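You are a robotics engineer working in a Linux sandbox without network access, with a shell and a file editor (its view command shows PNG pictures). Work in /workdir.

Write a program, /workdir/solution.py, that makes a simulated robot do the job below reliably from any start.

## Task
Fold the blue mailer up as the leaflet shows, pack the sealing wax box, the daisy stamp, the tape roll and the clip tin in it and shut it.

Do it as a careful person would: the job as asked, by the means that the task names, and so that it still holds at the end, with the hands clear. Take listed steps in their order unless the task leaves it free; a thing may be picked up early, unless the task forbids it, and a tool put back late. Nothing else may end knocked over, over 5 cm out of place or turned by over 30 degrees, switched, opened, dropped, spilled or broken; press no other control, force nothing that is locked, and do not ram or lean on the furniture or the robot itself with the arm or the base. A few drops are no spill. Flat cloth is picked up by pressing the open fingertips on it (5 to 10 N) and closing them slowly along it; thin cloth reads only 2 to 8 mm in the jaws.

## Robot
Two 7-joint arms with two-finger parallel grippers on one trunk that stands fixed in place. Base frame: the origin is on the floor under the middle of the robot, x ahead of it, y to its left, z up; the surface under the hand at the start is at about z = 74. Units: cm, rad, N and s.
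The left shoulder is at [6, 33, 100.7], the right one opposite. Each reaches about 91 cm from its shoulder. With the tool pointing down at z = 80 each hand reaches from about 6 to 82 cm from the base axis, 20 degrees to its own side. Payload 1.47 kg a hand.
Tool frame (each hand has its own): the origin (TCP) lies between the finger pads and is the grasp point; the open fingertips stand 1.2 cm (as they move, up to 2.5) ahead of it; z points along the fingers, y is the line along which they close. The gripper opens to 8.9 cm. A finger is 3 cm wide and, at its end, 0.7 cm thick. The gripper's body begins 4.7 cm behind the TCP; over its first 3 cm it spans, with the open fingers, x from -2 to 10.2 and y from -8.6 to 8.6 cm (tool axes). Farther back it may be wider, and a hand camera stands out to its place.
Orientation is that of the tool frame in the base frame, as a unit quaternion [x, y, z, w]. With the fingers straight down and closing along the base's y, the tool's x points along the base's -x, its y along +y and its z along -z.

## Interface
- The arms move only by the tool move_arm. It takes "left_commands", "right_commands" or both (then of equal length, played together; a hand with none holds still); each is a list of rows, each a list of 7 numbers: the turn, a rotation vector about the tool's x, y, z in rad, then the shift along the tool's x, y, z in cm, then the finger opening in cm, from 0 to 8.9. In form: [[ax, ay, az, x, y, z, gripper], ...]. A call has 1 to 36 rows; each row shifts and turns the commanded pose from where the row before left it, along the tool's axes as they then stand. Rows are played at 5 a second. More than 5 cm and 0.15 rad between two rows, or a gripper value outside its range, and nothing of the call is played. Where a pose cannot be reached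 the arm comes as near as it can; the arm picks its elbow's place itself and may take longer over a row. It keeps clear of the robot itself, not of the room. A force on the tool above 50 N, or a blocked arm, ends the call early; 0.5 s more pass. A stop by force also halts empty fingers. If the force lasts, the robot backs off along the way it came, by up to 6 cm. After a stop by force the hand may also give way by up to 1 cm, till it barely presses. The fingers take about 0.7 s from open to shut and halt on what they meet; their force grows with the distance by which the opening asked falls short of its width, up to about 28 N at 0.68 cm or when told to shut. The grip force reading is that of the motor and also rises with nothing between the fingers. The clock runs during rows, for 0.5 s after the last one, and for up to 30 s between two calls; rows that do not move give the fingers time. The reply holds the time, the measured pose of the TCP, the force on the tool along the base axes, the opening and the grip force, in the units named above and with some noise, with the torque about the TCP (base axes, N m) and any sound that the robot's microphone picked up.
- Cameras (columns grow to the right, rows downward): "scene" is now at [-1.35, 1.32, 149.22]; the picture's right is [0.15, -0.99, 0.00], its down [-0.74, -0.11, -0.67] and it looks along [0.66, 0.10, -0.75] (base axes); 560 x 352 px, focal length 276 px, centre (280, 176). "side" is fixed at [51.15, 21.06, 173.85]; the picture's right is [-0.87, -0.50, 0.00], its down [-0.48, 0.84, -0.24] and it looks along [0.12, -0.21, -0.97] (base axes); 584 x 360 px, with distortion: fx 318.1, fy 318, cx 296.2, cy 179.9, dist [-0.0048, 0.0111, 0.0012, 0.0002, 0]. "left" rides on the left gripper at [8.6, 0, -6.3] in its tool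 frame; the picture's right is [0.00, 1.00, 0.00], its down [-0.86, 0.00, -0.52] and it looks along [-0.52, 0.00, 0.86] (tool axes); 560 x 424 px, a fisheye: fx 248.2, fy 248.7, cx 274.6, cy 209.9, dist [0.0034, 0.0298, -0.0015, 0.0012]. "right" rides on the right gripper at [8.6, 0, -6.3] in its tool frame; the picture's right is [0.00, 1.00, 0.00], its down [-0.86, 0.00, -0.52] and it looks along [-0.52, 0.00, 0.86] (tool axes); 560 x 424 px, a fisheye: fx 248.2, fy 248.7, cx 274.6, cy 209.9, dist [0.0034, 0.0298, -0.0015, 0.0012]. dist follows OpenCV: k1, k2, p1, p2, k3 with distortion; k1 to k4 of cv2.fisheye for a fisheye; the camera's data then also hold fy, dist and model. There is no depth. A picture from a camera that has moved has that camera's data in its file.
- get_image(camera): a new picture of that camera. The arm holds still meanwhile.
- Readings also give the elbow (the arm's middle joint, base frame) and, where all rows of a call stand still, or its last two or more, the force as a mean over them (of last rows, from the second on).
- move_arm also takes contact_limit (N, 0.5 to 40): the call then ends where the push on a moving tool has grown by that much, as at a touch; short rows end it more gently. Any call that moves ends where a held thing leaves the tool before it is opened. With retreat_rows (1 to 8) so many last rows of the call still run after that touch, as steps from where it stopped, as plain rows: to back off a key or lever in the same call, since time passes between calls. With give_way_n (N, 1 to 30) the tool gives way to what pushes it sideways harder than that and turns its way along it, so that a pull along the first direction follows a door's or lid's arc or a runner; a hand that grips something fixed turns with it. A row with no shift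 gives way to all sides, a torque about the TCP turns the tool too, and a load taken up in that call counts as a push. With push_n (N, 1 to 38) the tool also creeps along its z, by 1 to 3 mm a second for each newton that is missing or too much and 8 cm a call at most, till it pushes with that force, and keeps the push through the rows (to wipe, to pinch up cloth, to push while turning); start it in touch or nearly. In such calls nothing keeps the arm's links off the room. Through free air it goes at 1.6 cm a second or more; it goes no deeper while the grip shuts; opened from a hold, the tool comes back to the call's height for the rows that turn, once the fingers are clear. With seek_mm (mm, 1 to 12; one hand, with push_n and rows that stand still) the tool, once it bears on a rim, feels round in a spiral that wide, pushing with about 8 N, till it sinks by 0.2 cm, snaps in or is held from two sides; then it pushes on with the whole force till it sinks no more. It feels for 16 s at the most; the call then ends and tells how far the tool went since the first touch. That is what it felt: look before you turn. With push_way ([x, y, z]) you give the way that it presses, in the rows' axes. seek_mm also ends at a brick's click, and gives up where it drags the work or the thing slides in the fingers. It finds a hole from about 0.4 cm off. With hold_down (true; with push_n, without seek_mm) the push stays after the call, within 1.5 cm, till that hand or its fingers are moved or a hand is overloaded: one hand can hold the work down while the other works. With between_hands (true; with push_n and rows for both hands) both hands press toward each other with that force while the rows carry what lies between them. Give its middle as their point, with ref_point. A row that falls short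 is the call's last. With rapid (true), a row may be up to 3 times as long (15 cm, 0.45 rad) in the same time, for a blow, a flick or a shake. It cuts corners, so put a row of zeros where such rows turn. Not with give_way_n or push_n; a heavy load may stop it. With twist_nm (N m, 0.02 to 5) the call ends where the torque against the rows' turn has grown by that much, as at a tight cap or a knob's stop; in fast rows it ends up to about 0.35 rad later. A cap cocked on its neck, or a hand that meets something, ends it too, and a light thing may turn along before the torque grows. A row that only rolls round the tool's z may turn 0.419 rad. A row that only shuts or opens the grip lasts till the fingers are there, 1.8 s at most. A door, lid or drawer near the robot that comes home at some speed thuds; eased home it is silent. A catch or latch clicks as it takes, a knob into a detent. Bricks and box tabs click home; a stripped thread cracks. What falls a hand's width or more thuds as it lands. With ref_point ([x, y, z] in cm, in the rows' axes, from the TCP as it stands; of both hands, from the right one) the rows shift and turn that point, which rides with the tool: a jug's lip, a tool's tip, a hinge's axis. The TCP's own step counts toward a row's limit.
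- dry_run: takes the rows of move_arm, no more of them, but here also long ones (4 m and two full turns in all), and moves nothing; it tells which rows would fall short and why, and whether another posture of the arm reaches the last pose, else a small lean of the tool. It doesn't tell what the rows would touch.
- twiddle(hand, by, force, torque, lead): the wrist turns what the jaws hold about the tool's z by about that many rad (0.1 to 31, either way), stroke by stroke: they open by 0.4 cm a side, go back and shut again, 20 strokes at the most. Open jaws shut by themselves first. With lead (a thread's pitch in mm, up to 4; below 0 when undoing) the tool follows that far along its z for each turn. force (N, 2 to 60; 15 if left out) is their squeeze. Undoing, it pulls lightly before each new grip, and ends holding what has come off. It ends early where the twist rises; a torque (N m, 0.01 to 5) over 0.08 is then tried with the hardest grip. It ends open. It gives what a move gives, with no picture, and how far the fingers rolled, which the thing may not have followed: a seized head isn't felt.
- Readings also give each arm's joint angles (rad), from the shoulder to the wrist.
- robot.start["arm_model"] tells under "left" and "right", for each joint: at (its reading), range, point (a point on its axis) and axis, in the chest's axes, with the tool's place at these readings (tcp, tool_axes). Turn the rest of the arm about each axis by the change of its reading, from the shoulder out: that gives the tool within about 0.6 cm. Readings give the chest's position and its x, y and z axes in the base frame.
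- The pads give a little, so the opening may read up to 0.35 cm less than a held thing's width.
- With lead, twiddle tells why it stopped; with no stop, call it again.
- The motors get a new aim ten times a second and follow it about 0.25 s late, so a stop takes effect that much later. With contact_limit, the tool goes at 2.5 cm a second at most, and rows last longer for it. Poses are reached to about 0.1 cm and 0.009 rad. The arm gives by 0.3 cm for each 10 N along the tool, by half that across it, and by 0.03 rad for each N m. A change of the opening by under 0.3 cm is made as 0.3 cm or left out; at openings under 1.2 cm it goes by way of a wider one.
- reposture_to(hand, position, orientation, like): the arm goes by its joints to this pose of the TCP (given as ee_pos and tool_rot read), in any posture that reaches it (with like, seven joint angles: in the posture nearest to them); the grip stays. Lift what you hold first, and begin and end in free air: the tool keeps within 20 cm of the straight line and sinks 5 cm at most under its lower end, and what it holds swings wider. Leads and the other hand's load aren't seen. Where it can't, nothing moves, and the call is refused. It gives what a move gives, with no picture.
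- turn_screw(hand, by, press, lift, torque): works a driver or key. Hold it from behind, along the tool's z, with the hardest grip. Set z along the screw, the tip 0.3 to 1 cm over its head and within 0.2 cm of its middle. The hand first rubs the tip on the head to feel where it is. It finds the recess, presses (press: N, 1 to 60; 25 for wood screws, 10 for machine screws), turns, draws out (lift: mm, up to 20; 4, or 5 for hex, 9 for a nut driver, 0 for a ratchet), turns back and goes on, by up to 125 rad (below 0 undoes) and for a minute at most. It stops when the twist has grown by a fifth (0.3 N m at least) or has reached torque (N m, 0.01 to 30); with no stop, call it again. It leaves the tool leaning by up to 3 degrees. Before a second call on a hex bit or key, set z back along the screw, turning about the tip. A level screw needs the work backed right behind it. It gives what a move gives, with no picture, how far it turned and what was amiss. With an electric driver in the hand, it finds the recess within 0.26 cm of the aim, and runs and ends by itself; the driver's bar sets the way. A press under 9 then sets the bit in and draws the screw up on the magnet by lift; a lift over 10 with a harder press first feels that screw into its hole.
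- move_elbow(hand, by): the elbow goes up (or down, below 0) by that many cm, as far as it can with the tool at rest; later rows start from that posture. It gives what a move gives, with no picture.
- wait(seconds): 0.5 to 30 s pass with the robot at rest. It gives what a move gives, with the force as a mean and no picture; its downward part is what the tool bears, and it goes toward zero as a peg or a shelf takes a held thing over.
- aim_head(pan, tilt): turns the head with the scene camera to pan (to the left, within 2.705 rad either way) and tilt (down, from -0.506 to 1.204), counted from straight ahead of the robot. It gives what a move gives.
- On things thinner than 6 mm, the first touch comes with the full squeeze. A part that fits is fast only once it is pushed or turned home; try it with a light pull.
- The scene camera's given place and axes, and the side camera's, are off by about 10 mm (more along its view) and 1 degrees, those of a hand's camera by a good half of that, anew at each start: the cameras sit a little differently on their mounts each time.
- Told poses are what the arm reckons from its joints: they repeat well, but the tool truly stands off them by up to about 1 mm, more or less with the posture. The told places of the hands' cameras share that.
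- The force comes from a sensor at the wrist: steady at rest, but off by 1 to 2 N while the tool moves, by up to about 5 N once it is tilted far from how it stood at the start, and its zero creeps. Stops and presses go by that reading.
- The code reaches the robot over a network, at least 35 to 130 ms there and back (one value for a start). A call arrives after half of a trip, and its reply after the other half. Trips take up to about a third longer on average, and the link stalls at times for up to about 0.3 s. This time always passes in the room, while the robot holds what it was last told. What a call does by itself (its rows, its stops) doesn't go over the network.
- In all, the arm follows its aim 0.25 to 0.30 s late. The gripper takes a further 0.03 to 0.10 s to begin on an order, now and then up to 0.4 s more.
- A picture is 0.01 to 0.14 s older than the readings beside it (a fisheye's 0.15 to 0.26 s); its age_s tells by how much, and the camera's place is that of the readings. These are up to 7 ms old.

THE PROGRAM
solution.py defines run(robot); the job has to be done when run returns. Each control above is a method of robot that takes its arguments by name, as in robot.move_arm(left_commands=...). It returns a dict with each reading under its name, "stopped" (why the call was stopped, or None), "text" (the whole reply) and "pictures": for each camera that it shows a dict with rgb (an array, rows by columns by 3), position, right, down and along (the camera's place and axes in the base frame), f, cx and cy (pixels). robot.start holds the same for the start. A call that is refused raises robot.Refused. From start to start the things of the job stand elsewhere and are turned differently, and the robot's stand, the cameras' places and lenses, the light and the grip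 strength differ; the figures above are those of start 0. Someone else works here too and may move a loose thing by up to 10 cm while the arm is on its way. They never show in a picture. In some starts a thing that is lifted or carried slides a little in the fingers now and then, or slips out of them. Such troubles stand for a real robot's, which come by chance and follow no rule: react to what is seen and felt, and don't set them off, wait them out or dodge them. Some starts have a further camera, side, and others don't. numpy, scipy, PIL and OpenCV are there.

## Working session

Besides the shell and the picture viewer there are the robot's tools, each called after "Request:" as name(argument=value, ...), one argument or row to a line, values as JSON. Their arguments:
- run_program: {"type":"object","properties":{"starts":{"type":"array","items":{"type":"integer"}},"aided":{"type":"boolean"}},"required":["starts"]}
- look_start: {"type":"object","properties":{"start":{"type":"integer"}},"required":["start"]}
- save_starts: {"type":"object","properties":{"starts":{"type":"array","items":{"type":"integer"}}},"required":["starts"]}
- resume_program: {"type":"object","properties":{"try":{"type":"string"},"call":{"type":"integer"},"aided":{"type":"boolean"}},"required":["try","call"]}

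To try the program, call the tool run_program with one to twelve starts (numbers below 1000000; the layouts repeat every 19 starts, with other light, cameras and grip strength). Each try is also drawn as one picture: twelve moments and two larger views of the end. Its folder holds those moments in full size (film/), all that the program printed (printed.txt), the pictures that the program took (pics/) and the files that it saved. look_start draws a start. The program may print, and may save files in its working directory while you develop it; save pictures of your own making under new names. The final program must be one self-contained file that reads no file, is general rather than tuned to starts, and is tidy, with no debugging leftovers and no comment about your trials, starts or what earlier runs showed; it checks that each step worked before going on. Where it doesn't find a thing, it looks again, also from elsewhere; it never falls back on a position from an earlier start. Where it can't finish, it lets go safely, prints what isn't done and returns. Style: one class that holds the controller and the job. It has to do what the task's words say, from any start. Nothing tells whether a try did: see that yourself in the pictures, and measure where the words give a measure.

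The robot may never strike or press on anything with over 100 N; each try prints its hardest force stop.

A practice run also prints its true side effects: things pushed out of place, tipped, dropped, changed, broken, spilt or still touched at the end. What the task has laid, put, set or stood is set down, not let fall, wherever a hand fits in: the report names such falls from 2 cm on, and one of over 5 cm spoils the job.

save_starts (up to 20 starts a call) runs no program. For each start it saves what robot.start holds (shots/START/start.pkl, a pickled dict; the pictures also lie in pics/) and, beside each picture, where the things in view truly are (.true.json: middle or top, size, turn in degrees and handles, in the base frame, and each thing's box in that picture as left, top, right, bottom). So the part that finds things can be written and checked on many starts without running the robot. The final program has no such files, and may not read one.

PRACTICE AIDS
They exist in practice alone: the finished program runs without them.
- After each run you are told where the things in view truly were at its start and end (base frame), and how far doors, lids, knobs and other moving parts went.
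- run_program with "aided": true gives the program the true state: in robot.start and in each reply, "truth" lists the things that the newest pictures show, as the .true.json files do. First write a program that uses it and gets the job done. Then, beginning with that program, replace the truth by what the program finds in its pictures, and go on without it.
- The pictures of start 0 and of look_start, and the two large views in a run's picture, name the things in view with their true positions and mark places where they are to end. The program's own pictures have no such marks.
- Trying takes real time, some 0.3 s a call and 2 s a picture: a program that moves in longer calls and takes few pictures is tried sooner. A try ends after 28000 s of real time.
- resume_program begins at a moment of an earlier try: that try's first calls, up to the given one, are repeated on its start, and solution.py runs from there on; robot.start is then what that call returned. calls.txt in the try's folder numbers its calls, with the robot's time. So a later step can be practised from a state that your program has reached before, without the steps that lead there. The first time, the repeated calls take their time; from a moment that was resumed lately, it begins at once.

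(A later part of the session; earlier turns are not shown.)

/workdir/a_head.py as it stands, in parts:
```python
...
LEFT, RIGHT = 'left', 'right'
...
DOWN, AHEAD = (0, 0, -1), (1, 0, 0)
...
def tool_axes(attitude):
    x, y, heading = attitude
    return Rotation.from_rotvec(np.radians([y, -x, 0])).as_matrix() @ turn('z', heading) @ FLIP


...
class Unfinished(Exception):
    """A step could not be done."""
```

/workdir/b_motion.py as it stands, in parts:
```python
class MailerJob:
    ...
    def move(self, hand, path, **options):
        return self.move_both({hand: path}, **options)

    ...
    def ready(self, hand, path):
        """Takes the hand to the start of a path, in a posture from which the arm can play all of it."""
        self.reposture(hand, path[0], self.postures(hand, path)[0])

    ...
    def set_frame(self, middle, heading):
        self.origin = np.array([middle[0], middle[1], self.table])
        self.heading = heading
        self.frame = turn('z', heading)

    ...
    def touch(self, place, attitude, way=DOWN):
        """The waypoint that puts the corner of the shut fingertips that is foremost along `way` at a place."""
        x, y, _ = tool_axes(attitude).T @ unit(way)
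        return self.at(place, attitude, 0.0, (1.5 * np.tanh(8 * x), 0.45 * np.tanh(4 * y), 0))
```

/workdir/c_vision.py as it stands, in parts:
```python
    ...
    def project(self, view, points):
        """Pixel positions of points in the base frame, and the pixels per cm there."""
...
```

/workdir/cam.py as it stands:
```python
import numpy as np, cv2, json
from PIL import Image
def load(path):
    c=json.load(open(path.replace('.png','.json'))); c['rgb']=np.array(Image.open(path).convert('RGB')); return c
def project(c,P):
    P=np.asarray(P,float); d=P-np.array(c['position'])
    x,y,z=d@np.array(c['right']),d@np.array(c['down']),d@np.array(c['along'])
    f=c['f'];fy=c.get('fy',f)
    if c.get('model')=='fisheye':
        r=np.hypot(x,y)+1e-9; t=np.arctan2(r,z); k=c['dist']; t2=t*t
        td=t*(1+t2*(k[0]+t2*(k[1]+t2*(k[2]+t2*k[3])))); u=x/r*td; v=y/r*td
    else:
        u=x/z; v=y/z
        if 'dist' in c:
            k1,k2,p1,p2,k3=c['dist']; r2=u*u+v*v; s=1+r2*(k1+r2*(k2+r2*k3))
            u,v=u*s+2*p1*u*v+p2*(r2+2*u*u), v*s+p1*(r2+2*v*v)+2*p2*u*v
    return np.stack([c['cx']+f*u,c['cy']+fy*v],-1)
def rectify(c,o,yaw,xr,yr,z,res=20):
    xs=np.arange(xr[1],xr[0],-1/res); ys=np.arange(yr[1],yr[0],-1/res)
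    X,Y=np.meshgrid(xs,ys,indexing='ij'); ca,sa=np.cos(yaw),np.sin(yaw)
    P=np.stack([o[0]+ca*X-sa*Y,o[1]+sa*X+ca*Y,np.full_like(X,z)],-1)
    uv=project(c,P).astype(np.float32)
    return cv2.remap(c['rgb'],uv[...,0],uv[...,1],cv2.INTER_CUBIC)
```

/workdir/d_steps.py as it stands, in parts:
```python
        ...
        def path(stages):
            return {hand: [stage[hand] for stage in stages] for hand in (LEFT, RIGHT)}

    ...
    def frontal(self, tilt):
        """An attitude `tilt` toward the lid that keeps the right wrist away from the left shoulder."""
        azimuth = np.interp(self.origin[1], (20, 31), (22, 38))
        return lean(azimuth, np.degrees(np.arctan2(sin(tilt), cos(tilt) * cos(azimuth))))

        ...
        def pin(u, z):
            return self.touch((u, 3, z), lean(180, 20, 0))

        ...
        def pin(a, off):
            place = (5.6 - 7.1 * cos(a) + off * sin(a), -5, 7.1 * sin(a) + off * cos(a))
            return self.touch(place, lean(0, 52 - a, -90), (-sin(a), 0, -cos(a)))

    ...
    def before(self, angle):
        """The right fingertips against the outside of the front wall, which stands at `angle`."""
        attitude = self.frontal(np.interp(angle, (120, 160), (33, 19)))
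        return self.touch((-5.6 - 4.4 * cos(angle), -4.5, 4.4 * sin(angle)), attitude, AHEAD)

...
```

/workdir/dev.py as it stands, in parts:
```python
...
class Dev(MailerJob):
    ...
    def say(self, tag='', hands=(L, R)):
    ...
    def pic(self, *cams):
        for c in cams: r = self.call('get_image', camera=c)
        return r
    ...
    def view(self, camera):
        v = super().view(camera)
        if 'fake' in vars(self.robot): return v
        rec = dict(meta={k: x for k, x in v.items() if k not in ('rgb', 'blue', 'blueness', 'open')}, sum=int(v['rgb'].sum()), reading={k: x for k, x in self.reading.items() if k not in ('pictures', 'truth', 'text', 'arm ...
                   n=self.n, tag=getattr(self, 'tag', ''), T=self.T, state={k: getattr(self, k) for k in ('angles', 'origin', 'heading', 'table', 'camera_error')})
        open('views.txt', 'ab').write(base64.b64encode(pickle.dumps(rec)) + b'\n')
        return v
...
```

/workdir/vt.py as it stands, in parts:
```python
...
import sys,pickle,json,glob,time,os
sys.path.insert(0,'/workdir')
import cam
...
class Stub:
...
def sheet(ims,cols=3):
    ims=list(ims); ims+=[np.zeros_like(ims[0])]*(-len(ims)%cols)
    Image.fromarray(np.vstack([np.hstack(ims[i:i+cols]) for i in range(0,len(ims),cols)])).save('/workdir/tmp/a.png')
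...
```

```bash
cd /workdir && cat > tmp/e1.py <<'E'
import sys; sys.path.insert(0,'/workdir')
from vt import *
ims=[]
for i in range(19):
    r=Stub(i); b=MailerJob(r); v=b.view('scene')
    y,x=np.meshgrid(np.arange(70,-70,-.3),np.arange(66,36,-.3)); px=b.project(v,np.stack([x,y,74+0*x],-1))[0].astype(np.float32)
    im=cv2.remap((255*(v['rgb']/255)**.7).astype(np.uint8),px,None,cv2.INTER_LINEAR)
    for X in (47.8,52.8): im[int((66-X)/.3),::12]=(0,255,0); im[int((66-X)/.3),1::12]=(0,255,0)
    cv2.putText(im,str(i),(3,14),0,.5,(255,255,0)); im[-2:]=0; im[:,-2:]=0; ims.append(im)
sheet(ims,3)
E
python3 tmp/e1.py; cp tmp/a.png tmp/b.png; ls runs/054_start6/pics | tail -4; python3 -c "
from PIL import Image; import glob
f=sorted(glob.glob('runs/054_start6/pics/*.png'))[-3:]; W=Image.new('RGB',(1680,424))
for i,x in enumerate(f): W.paste(Image.open(x),(560*i,0))
W.save('tmp/a.png')"; grep "ready" runs/054_start6/log.txt | tail -2;  grep "make_front ready\|fold_front" runs/054_start{1,2,3,5,14}/log.txt | cut -c10-170
```

```text
104_left.json
104_left.png
105_right.json
105_right.png
#77 make_front ready l [-0.2 -0.0 0.3 2.2 0.4 1.0 1.3] off 0.1 cost [0.0 0.0 0.0 0.0 0.0 0.0 0.0 0.1 0.1] 
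#80 fold_front ready r [1.0 0.2 0.1 2.3 -1.2 0.5 1.9] off 0.0 cost [0.0 0.0 0.0 0.0 0.0 0.0 0.0 0.4 0.3] 
start1/log.txt:#88 make_front ready l [-0.1 -0.1 0.1 2.2 0.4 1.0 1.3] off 0.1 cost [0.0 0.0 0.0 0.0 0.0 0.0 0.0 0.1 0.1] 
start1/log.txt:#91 fold_front ready r [1.0 0.3 0.1 2.2 -1.3 0.4 1.8] off 0.0 cost [0.0 0.0 0.0 0.0 0.0 0.0 0.0 0.4 0.4] 
start1/log.txt:#92 fold_front: R[-2.7 -4.6 1.5] F[-6.7 -4.8 15.1] | [0.4 0.1 0.1] y2 t0 front 154, Rfront ear -37, Lback ear -28, Lfront ear -37, lid -18
start1/log.txt:#94 fold_front: R[-12.2 -9.7 11.1] F[0.1 0.1 1.5] | [0.4 0.1 0.1] y2 t0 front 92, Lfront ear -33, Rfront ear -33
start2/log.txt:#88 make_front ready l [-0.1 -0.0 0.1 2.2 0.4 1.1 1.2] off 0.0 cost [0.0 0.0 0.0 0.0 0.0 0.0 0.0 0.1 0.1] 
start2/log.txt:#91 fold_front ready r [0.9 0.4 0.3 2.1 -1.3 0.6 1.9] off 0.0 cost [0.0 0.0 0.0 0.0 0.0 0.0 0.0 0.3 0.3] 
start2/log.txt:#92 fold_front: R[-2.8 -4.6 1.5] F[-7.9 -7.7 16.1] | [0.3 0.0 0.0] y2 t0 front 153, Rfront ear -29, Lfront ear -29
start2/log.txt:#94 fold_front: R[-12.2 -9.7 11.2] F[-0.0 0.1 0.3] | [0.3 0.0 0.0] y2 t0 front 92, Lfront ear -32, Rfront ear -32
start3/log.txt:#88 make_front ready l [-0.1 -0.0 0.0 2.2 0.4 1.1 1.2] off 0.1 cost [0.0 0.0 0.0 0.0 0.0 0.0 0.0 0.1 0.1] 
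start3/log.txt:#91 fold_front ready r [0.9 0.4 0.3 2.1 -1.3 0.6 1.9] off 0.0 cost [0.0 0.0 0.0 0.0 0.0 0.0 0.0 0.4 0.3] 
start3/log.txt:#92 fold_front: R[-2.9 -4.6 1.5] F[-6.7 -6.4 15.2] | [0.3 -0.0 0.1] y0 t0 front 152, Rfront ear -28, Lfront ear -28
start3/log.txt:#94 fold_front: R[-12.3 -9.6 11.1] F[-0.3 0.2 0.3] | [0.3 -0.0 0.1] y0 t0 front 92, Lfront ear -32, Rfront ear -32
start5/log.txt:#77 make_front ready l [0.0 0.1 -0.1 2.0 0.4 1.1 1.2] off 0.0 cost [0.0 0.0 0.0 0.0 0.0 0.0 0.0 0.1 0.1] 
start5/log.txt:#80 fold_front ready r [0.9 0.4 0.2 2.1 -1.3 0.5 1.8] off 0.0 cost [0.0 0.0 0.0 0.0 0.0 0.0 0.0 0.4 0.3] 
start5/log.txt:#81 fold_front: R[-2.8 -4.6 1.5] F[-5.5 -3.6 12.5] | [0.3 0.0 -0.1] y1 t0 front 152, Rfront ear -28, Lfront ear -28
start5/log.txt:#83 fold_front: R[-12.3 -9.7 11.1] F[0.2 0.1 -0.2] | [0.3 0.0 -0.1] y1 t0 front 91, Lfront ear -30, Rfront ear -30
start14/log.txt:#88 make_front ready l [0.0 0.0 -0.2 2.1 0.4 1.1 1.1] off 0.2 cost [0.0 0.0 0.0 0.0 0.0 0.0 0.0 0.1 0.1] 
start14/log.txt:#91 fold_front ready r [0.7 0.6 0.6 1.9 -1.5 0.6 1.8] off 0.0 cost [0.0 0.0 0.0 0.0 0.0 0.0 0.0 0.4 0.4] 
start14/log.txt:#92 fold_front: R[-2.8 -4.8 1.6] F[-8.3 -9.1 16.5] | [0.2 0.0 0.0] y1 t0 front 150, Rfront ear -26, Lfront ear -26
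start14/log.txt:#94 fold_front: R[-12.1 -9.9 11.0] F[-0.3 -0.1 -0.1] | [0.2 0.0 0.0] y1 t0 front 92, Lfront ear -30, Rfront ear -30
```

View /workdir/tmp/b.png

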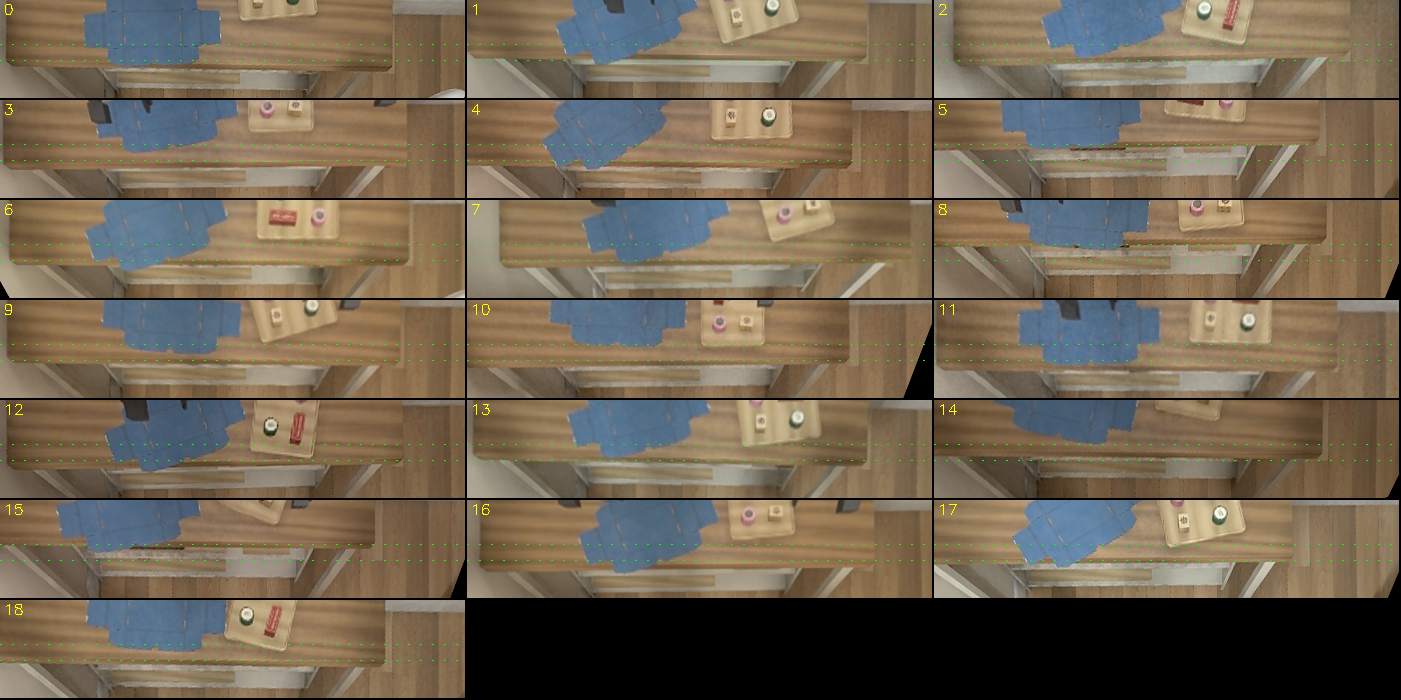

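View /workdir/tmp/a.png

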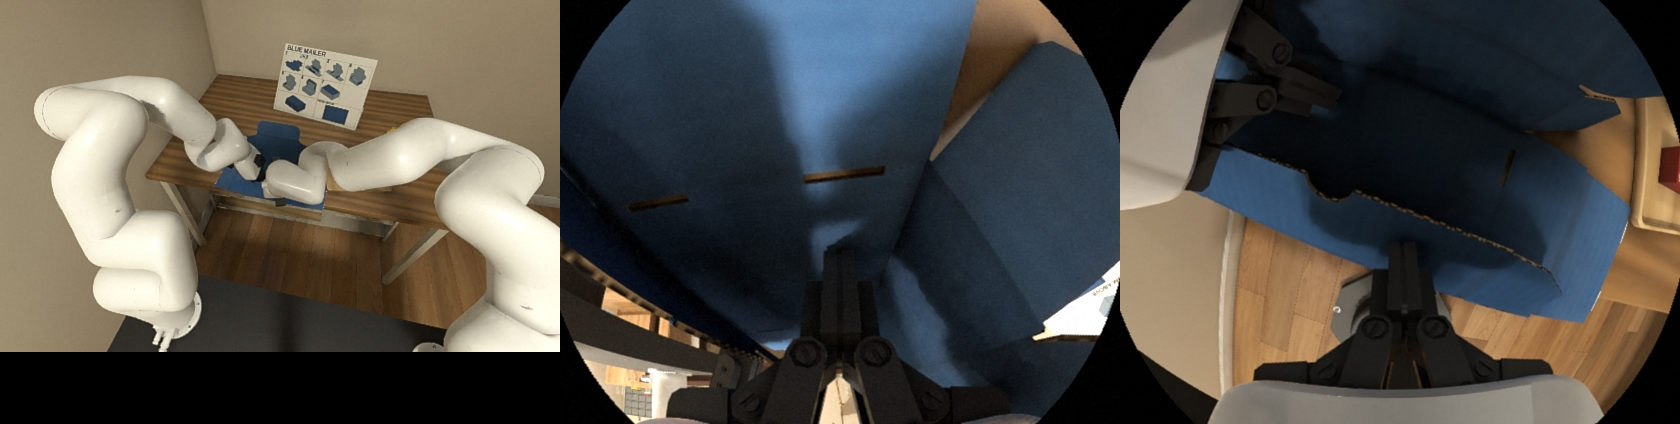

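```bash
cd /workdir && grep -n "def \|box" model.py | head -20; cat > tmp/c1.py <<'E'
import sys; sys.path.insert(0,'/workdir')
from vt import *
def box(x,y,z,s=.4):
    g=np.stack(np.meshgrid(*(np.linspace(a,b,int((b-a)/s)+2) for a,b in(x,y,z))),-1).reshape(-1,3); return g
PARTS={'finger':box((-1.5,1.5),(-1.1,1.1),(-3,2.4)),'link':box((-1.3,1.3),(-4.5,4.5),(-6,-3)),'body':box((-3,3),(-4.7,4.7),(-16,-4.7),.7),'box':box((-6,-3.5),(-2,2),(-14,-8)),'cam':box((7,10.3),(-2,2),(-9.8,-6))}
def dist(a,b):
    out=[]
    for n,p in PARTS.items():
        t=cKDTree(a[0]+p@tool_axes(a[1]).T)
        for m,q in PARTS.items(): out.append((round(t.query(b[0]+q@tool_axes(b[1]).T)[0].min(),1),n,m))
    return sorted(out)[:2]
if __name__=='__main__':
  b=MailerJob(Stub(0))
  for y in (18,22.6,30):
    b.set_frame((51,y),-4)
    for a in (120,138,155,168): print(y,a,dist(b.before(a),b.pin(3,0)))
E
python3 tmp/c1.py
```

```text
3:def tipz(g): return 1.2 - 4.204 + np.sqrt(5.5 ** 2 - (3.5465 - (8.89 - g) / 2) ** 2)
4:def rect(u0,u1,v0,v1): return [(u0,v0),(u1,v0),(u1,v1),(u0,v1)]
18:def frames(ang):
25:def box(lo,hi,d=0.35):
29:def bar(a,b,r,d=0.35):
30:    a,b=np.array(a,float),np.array(b,float); B=box(-np.array(r),np.array(r),d)
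33:def gripper(g):
37:        o['pad'+n]=np.r_[box((-1.5,s*g/2,t-3.8),(1.5,s*(g/2+.55),t),.2),box((-1.5,s*(g/2+.55),t-4.3),(1.5,s*(g/2+1.1),t-1),.2)]
39:    o['body']=np.r_[box((-2.7,-4.7,-8),(2.7,4.7,-4.7)),box((-3.3,-5.3,-14),(3.3,5.3,-8))]
40:    o['box']=box((-6,-2,-14),(-3.4,2,-8))
41:    o['cam']=np.r_[box((7.7,-1.3,-9.5),(10.3,1.3,-6.3)),bar((3,0,-11.8),(9,0,-9),(.5,1,.5))]
44:def polydist(q,poly):
49:def parts(tip,M,g,at=(0,0,0)):
52:def check(ang,*tools,lim=1.0,skip=(),edge=-3.5):
73:def polyedge(q,poly):
76:def draw(ang,*tools,s=7,size=300):
94:def lean(az, tilt, yaw=None):
96:def corner(M,d):
98:def on(ang,n,u,v,side=-1):
101:def clear(ang,tool,target=(),other=None,edge=-3.5,cap=2.5):
18 120 [(np.float64(3.6), 'cam', 'box'), (np.float64(6.3), 'body', 'body')]
18 138 [(np.float64(2.6), 'cam', 'box'), (np.float64(4.8), 'body', 'body')]
18 155 [(np.float64(1.6), 'cam', 'box'), (np.float64(3.7), 'body', 'body')]
18 168 [(np.float64(1.4), 'cam', 'box'), (np.float64(3.1), 'body', 'body')]
22.6 120 [(np.float64(3.6), 'cam', 'box'), (np.float64(6.6), 'cam', 'body')]
22.6 138 [(np.float64(2.5), 'cam', 'box'), (np.float64(5.2), 'body', 'body')]
22.6 155 [(np.float64(1.4), 'cam', 'box'), (np.float64(4.0), 'body', 'body')]
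22.6 168 [(np.float64(1.2), 'cam', 'box'), (np.float64(3.5), 'body', 'body')]
30 120 [(np.float64(4.3), 'cam', 'box'), (np.float64(6.9), 'cam', 'body')]
30 138 [(np.float64(2.6), 'cam', 'box'), (np.float64(5.6), 'cam', 'body')]
30 155 [(np.float64(1.3), 'cam', 'box'), (np.float64(4.3), 'cam', 'body')]
30 168 [(np.float64(0.7), 'cam', 'box'), (np.float64(3.7), 'cam', 'body')]
```

```bash
cd /workdir && ls runs/054_start6 runs/054_start6/film; sed -n 79,83p runs/054_start6/calls.txt | cut -c1-400; cat runs/054_start6/printed.txt | tail -5 | cut -c1-300; python3 - <<'E'
from PIL import Image
import glob
f=sorted(glob.glob('runs/054_start6/pics/*.png'))[-3:]
a=Image.open(f[0]).crop((190,100,370,220)).resize((720,480),Image.BICUBIC); b=Image.open(f[2]).point(lambda v:255*(v/255)**.5).resize((634,480))
W=Image.new('RGB',(1354,480)); W.paste(a,(0,0)); W.paste(b,(720,0)); W.save('tmp/a.png')
E
```

```text
runs/054_start6:
calls.txt
film
film.png
log.txt
pics
printed.txt
solution.py
state_make_back.txt
state_make_front.txt
state_prepare.txt
views.txt

runs/054_start6/film:
00_0s.png
01_23s.png
02_35s.png
03_54s.png
04_68s.png
05_84s.png
06_98s.png
07_115s.png
08_140s.png
09_160s.png
10_174s.png
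11_194s.png
79 165.8 s move_arm
80 168.4 s reposture_to
81 174.3 s move_arm
82 174.4 s get_image
83 174.5 s get_image
Stopped: an arm was stopped. Not done: the front wall, the right ears, squaring the walls, the right side, the left ears, the left side, packing, the lid's wings, creasing the lid, the tuck flap, shutting the lid.
```

View /workdir/tmp/a.png

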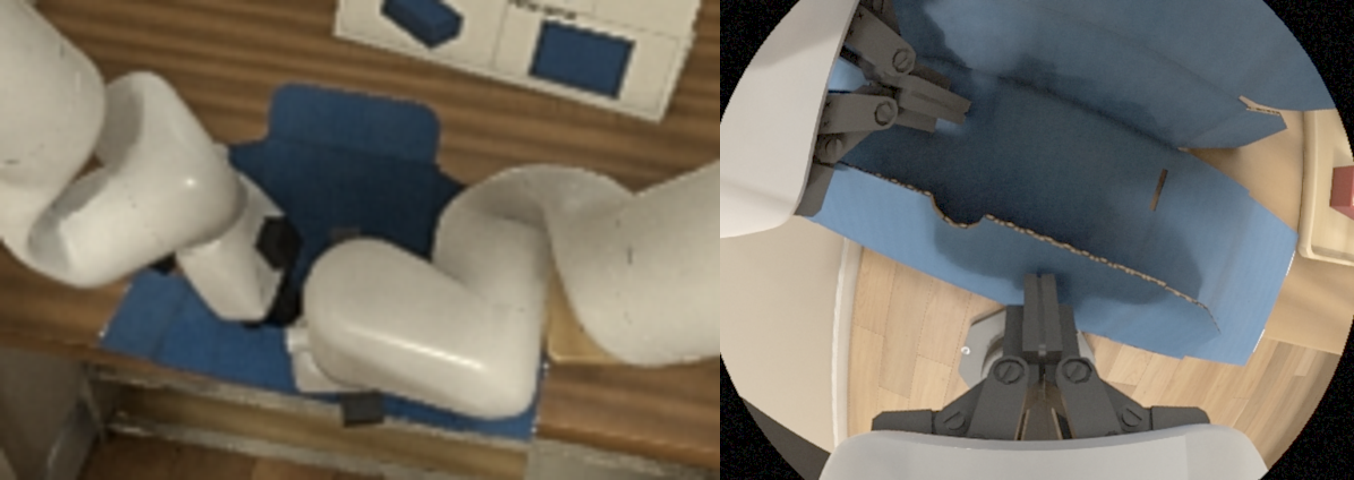

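```bash
cd /workdir && cat > exp.py <<'E'
LAST = 'make_front'
def probe(self):
    def free(u, v, z): return self.touch((u, v, z), self.frontal(33), AHEAD)
    under = [free(-15, -7.5, 8), free(-14, -6, -1.8), free(-9.9, -6, -1.8)]
    over = [self.before(a) for a in np.linspace(-20, 168, 21)]
    self.ready(RIGHT, under + over); self.move(RIGHT, under + over[:12]); self.say('x')
    for a in (95, 102, 108, 114, 120, 128, 136, 144, 152, 160, 168):
        self.move(RIGHT, [self.before(a)]); self.say(f'PROBE {a}')
        if a in (114, 152): self.pic('right')
    raise Unfinished('probe')
Dev.fold_front = probe
E
./mk 054_start6 make_front
```

```text
runs/054_start6 == make_front after call 76
```

Request:
resume_program(
  try="054_start6",
  call=76,
  aided=true,
)

```text
start 6: the program ran to its end; ended at 203 s after 25 calls; force stops 0; side effects: none; picture: runs/055_start6/film.png
truly, at the start (base frame, cm): blue mailer middle [58.5, 24.5, 74.1], turned -72.0 degrees; sealing wax box middle [59.5, -13.0, 75.4], turned 86.0 degrees; blue mailer inside top [58.9, 24.6, 74.2], turned -72.0 degrees; daisy stamp middle [67.5, -23.5, 75.5], turned -7.0 degrees; tape roll middle [59.5, -23.5, 75.4], turned 0.0 degrees; clip tin middle [67.5, -12.5, 75.4], turned 15.0 degrees; gift tray middle [63.5, -17.5, 74.6], turned 0.0 degrees; blue mailer front wall middle [50.5, 21.9, 74.1], turned to 0.0 degrees (shut 90.0, open 0.0); blue mailer right front ear middle [54.0, 11.2, 74.1], turned to -0.0 degrees (shut 90.0, open 0.0); blue mailer left front ear middle [47.1, 32.7, 74.1], turned to -0.0 degrees (shut 90.0, open 0.0); blue mailer right outer wall middle [62.1, 13.1, 74.1], turned to -0.0 degrees (shut 90.0, open 0.0); blue mailer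 right inner wall middle [64.0, 7.3, 74.1], turned to 0.0 degrees (shut 90.0, open 0.0); blue mailer right wall top middle [63.1, 10.2, 74.1], turned to 0.0 degrees (shut 90.0, open 0.0); blue mailer left outer wall middle [54.8, 35.9, 74.1], turned to -0.0 degrees (shut 90.0, open 0.0); blue mailer left wall top middle [53.9, 38.8, 74.1], turned to 0.0 degrees (shut 90.0, open 0.0); blue mailer back wall middle [66.5, 27.1, 74.1], turned to -0.0 degrees (shut 90.0, open 0.0)
truly, at the end (base frame, cm): blue mailer middle [54.2, 18.0, 74.1], turned -99.0 degrees; sealing wax box middle [61.2, -10.0, 75.4], turned 97.0 degrees; blue mailer inside top [54.6, 17.9, 74.2], turned -99.0 degrees; daisy stamp middle [70.8, -18.9, 75.5], turned 3.0 degrees; tape roll middle [63.1, -20.3, 75.4], turned 10.0 degrees; clip tin middle [69.0, -7.2, 75.4], turned 26.0 degrees; blue mailer left lid wing middle [64.7, 26.8, 84.8], turned to 0.1 degrees (shut 90.0, open 0.0); blue mailer lid middle [63.0, 16.6, 84.6], turned to -19.6 degrees (shut 90.0, open 0.0); blue mailer tuck flap middle [66.7, 16.0, 91.7], turned to -0.0 degrees (shut 90.0, open 0.0); blue mailer left front ear middle [49.2, 29.7, 77.0], turned to -37.4 degrees (shut 90.0, open 0.0); blue mailer front wall middle [49.0, 18.8, 76.9], turned to 97.1 degrees (shut 90.0, open 0.0); blue mailer right front ear middle [45.9, 8.4, 77.0], turned to -37.4 degrees (shut 90.0, open 0.0); blue mailer back wall middle [60.1, 17.0, 76.9], turned to 82.0 degrees (shut 90.0, open 0.0); blue mailer right lid wing middle [61.5, 6.3, 84.8], turned to 1.3 degrees (shut 90.0, open 0.0); blue mailer left back ear middle [63.0, 27.7, 76.6], turned to -30.4 degrees (shut 90.0, open 0.0); blue mailer left outer wall middle [56.1, 29.8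, 74.1], turned to 0.0 degrees (shut 90.0, open 0.0)
truly, parts that move: blue mailer front wall turns from 90 (shut) to 0 (open) degrees: 0 at the start, 0 to 162.7 on the way, 97.1 at the end; blue mailer right front ear turns from 90 (shut) to 0 (open) degrees: -0 at the start, -67.4 to -0 on the way, -37.4 at the end; blue mailer left front ear turns from 90 (shut) to 0 (open) degrees: -0 at the start, -67.4 to -0 on the way, -37.4 at the end; blue mailer right outer wall turns from 90 (shut) to 0 (open) degrees: -0 at the start, -0 to 0.5 on the way, 0.1 at the end; blue mailer right inner wall turns from 90 (shut) to 0 (open) degrees: 0 at the start, 0 to 0 on the way, -0 at the end; blue mailer right wall top turns from 90 (shut) to 0 (open) degrees: 0 at the start, 0 to 0.1 on the way, 0 at the end; blue mailer left outer wall turns from 90 (shut) to 0 (open) degrees: -0 at the start, -0 to 0.5 on the way, 0 at the end; blue mailer left wall top turns from 90 (shut) to 0 (open) degrees: 0 at the start, 0 to 0.2 on the way, 0.2 at the end
Stopped: probe. Not done: the front wall.
```

```bash
cd /workdir && grep "PROBE\| x:\|ready\|probe:" runs/055_start6/log.txt | grep -v "probe: R.*t0 $" | cut -c1-160
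```

```text
#77 make_front ready l [-0.2 -0.0 0.3 2.2 0.4 1.0 1.3] off 0.1 cost [0.0 0.0 0.0 0.0 0.0 0.0 0.0 0.1 0.1] 
#80 probe ready r [1.2 0.2 -0.1 2.3 -1.2 0.4 1.9] off 0.0 cost [0.0 0.0 0.0 0.0 0.0 0.0 0.0 0.4 9.3] 
#81 probe: R[-7.5 -4.5 3.6] F[-2.2 -0.8 0.4] | [0.2 -0.1 0.0] y1 t0 front 82
#81 x: L[3.1 3.1 0.6] F[0.8 0.4 14.2] R[-7.5 -4.5 3.6] F[-2.2 -0.8 0.4] | [0.2 -0.1 0.0] y1 t0 
#82 probe: R[-6.6 -4.5 3.6] F[-2.5 0.9 -0.2] | [0.2 -0.1 0.0] y1 t0 front 93
#82 PROBE 95: L[3.1 3.1 0.6] F[0.7 0.3 14.7] R[-6.6 -4.5 3.6] F[-2.5 0.9 -0.2] | [0.2 -0.1 0.0] y1 t0 
#83 probe: R[-6.0 -4.6 3.5] F[-2.3 0.0 0.8] | [0.2 -0.1 0.0] y1 t0 front 101
#83 PROBE 102: L[3.1 3.1 0.6] F[1.3 0.1 13.2] R[-6.0 -4.6 3.5] F[-2.3 0.0 0.8] | [0.2 -0.1 0.0] y1 t0 
#84 probe: R[-5.6 -4.6 3.4] F[-2.0 -0.2 1.7] | [0.2 -0.1 0.0] y1 t0 front 106
#84 PROBE 108: L[3.1 3.1 0.6] F[0.8 0.2 14.6] R[-5.6 -4.6 3.4] F[-2.0 -0.2 1.7] | [0.2 -0.1 0.0] y1 t0 
#85 probe: R[-5.1 -4.6 3.1] F[-2.3 -0.3 1.6] | [0.2 -0.1 0.0] y1 t0 front 113
#85 PROBE 114: L[3.1 3.1 0.6] F[0.9 0.2 14.0] R[-5.1 -4.6 3.1] F[-2.3 -0.3 1.6] | [0.2 -0.1 0.0] y1 t0 
#87 probe: R[-4.8 -4.6 3.0] F[-2.0 -0.1 1.0] | [0.2 -0.1 0.0] y1 t0 front 118
#87 PROBE 120: L[3.1 3.1 0.6] F[0.8 0.4 14.3] R[-4.8 -4.6 3.0] F[-2.0 -0.1 1.0] | [0.2 -0.1 0.0] y1 t0 
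#88 probe: R[-4.3 -4.6 2.7] F[-2.0 0.7 0.7] | [0.2 -0.1 0.0] y1 t0 front 126
#88 PROBE 128: L[3.1 3.1 0.6] F[0.7 0.3 14.1] R[-4.3 -4.6 2.7] F[-2.0 0.7 0.7] | [0.2 -0.1 0.0] y1 t0 
#89 probe: R[-3.8 -4.6 2.3] F[-1.5 -0.5 1.5] | [0.2 -0.1 0.0] y1 t0 front 136
#89 PROBE 136: L[3.1 3.1 0.6] F[1.0 0.3 13.9] R[-3.8 -4.6 2.3] F[-1.5 -0.5 1.5] | [0.2 -0.1 0.0] y1 t0 
#90 probe: R[-3.6 -4.6 2.1] F[-3.8 -1.8 3.3] | [0.2 -0.1 0.0] y1 t0 front 140, Rfront ear -4, Lfront ear -4
#90 PROBE 144: L[3.1 3.1 0.6] F[0.9 0.3 13.7] R[-3.6 -4.6 2.1] F[-3.8 -1.8 3.3] | [0.2 -0.1 0.0] y1 t0 
#91 probe: R[-3.3 -4.6 1.8] F[-4.4 -3.4 6.2] | [0.2 -0.1 0.0] y1 t0 front 146, Rfront ear -15, Lfront ear -15
#91 PROBE 152: L[3.1 3.1 0.6] F[0.9 0.4 14.3] R[-3.3 -4.6 1.8] F[-4.4 -3.4 6.2] | [0.2 -0.1 0.0] y1 t0 
#93 probe: R[-3.2 -4.6 1.6] F[-4.6 -3.3 8.5] | [0.2 -0.1 0.0] y1 t0 front 151, Rfront ear -28, Lfront ear -28
#93 PROBE 160: L[3.2 3.1 0.6] F[1.3 -0.3 13.2] R[-3.2 -4.6 1.6] F[-4.6 -3.3 8.5] | [0.2 -0.1 0.0] y1 t0 
#94 probe: R[-2.9 -4.5 1.2] F[-7.0 -5.2 12.6] | [0.2 -0.1 0.0] y1 t0 front 157, Rfront ear -50, Lfront ear -50
#94 PROBE 168: L[3.1 3.1 0.6] F[1.0 0.1 13.8] R[-2.9 -4.5 1.2] F[-7.0 -5.2 12.6] | [0.2 -0.1 0.0] y1 t0 
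```

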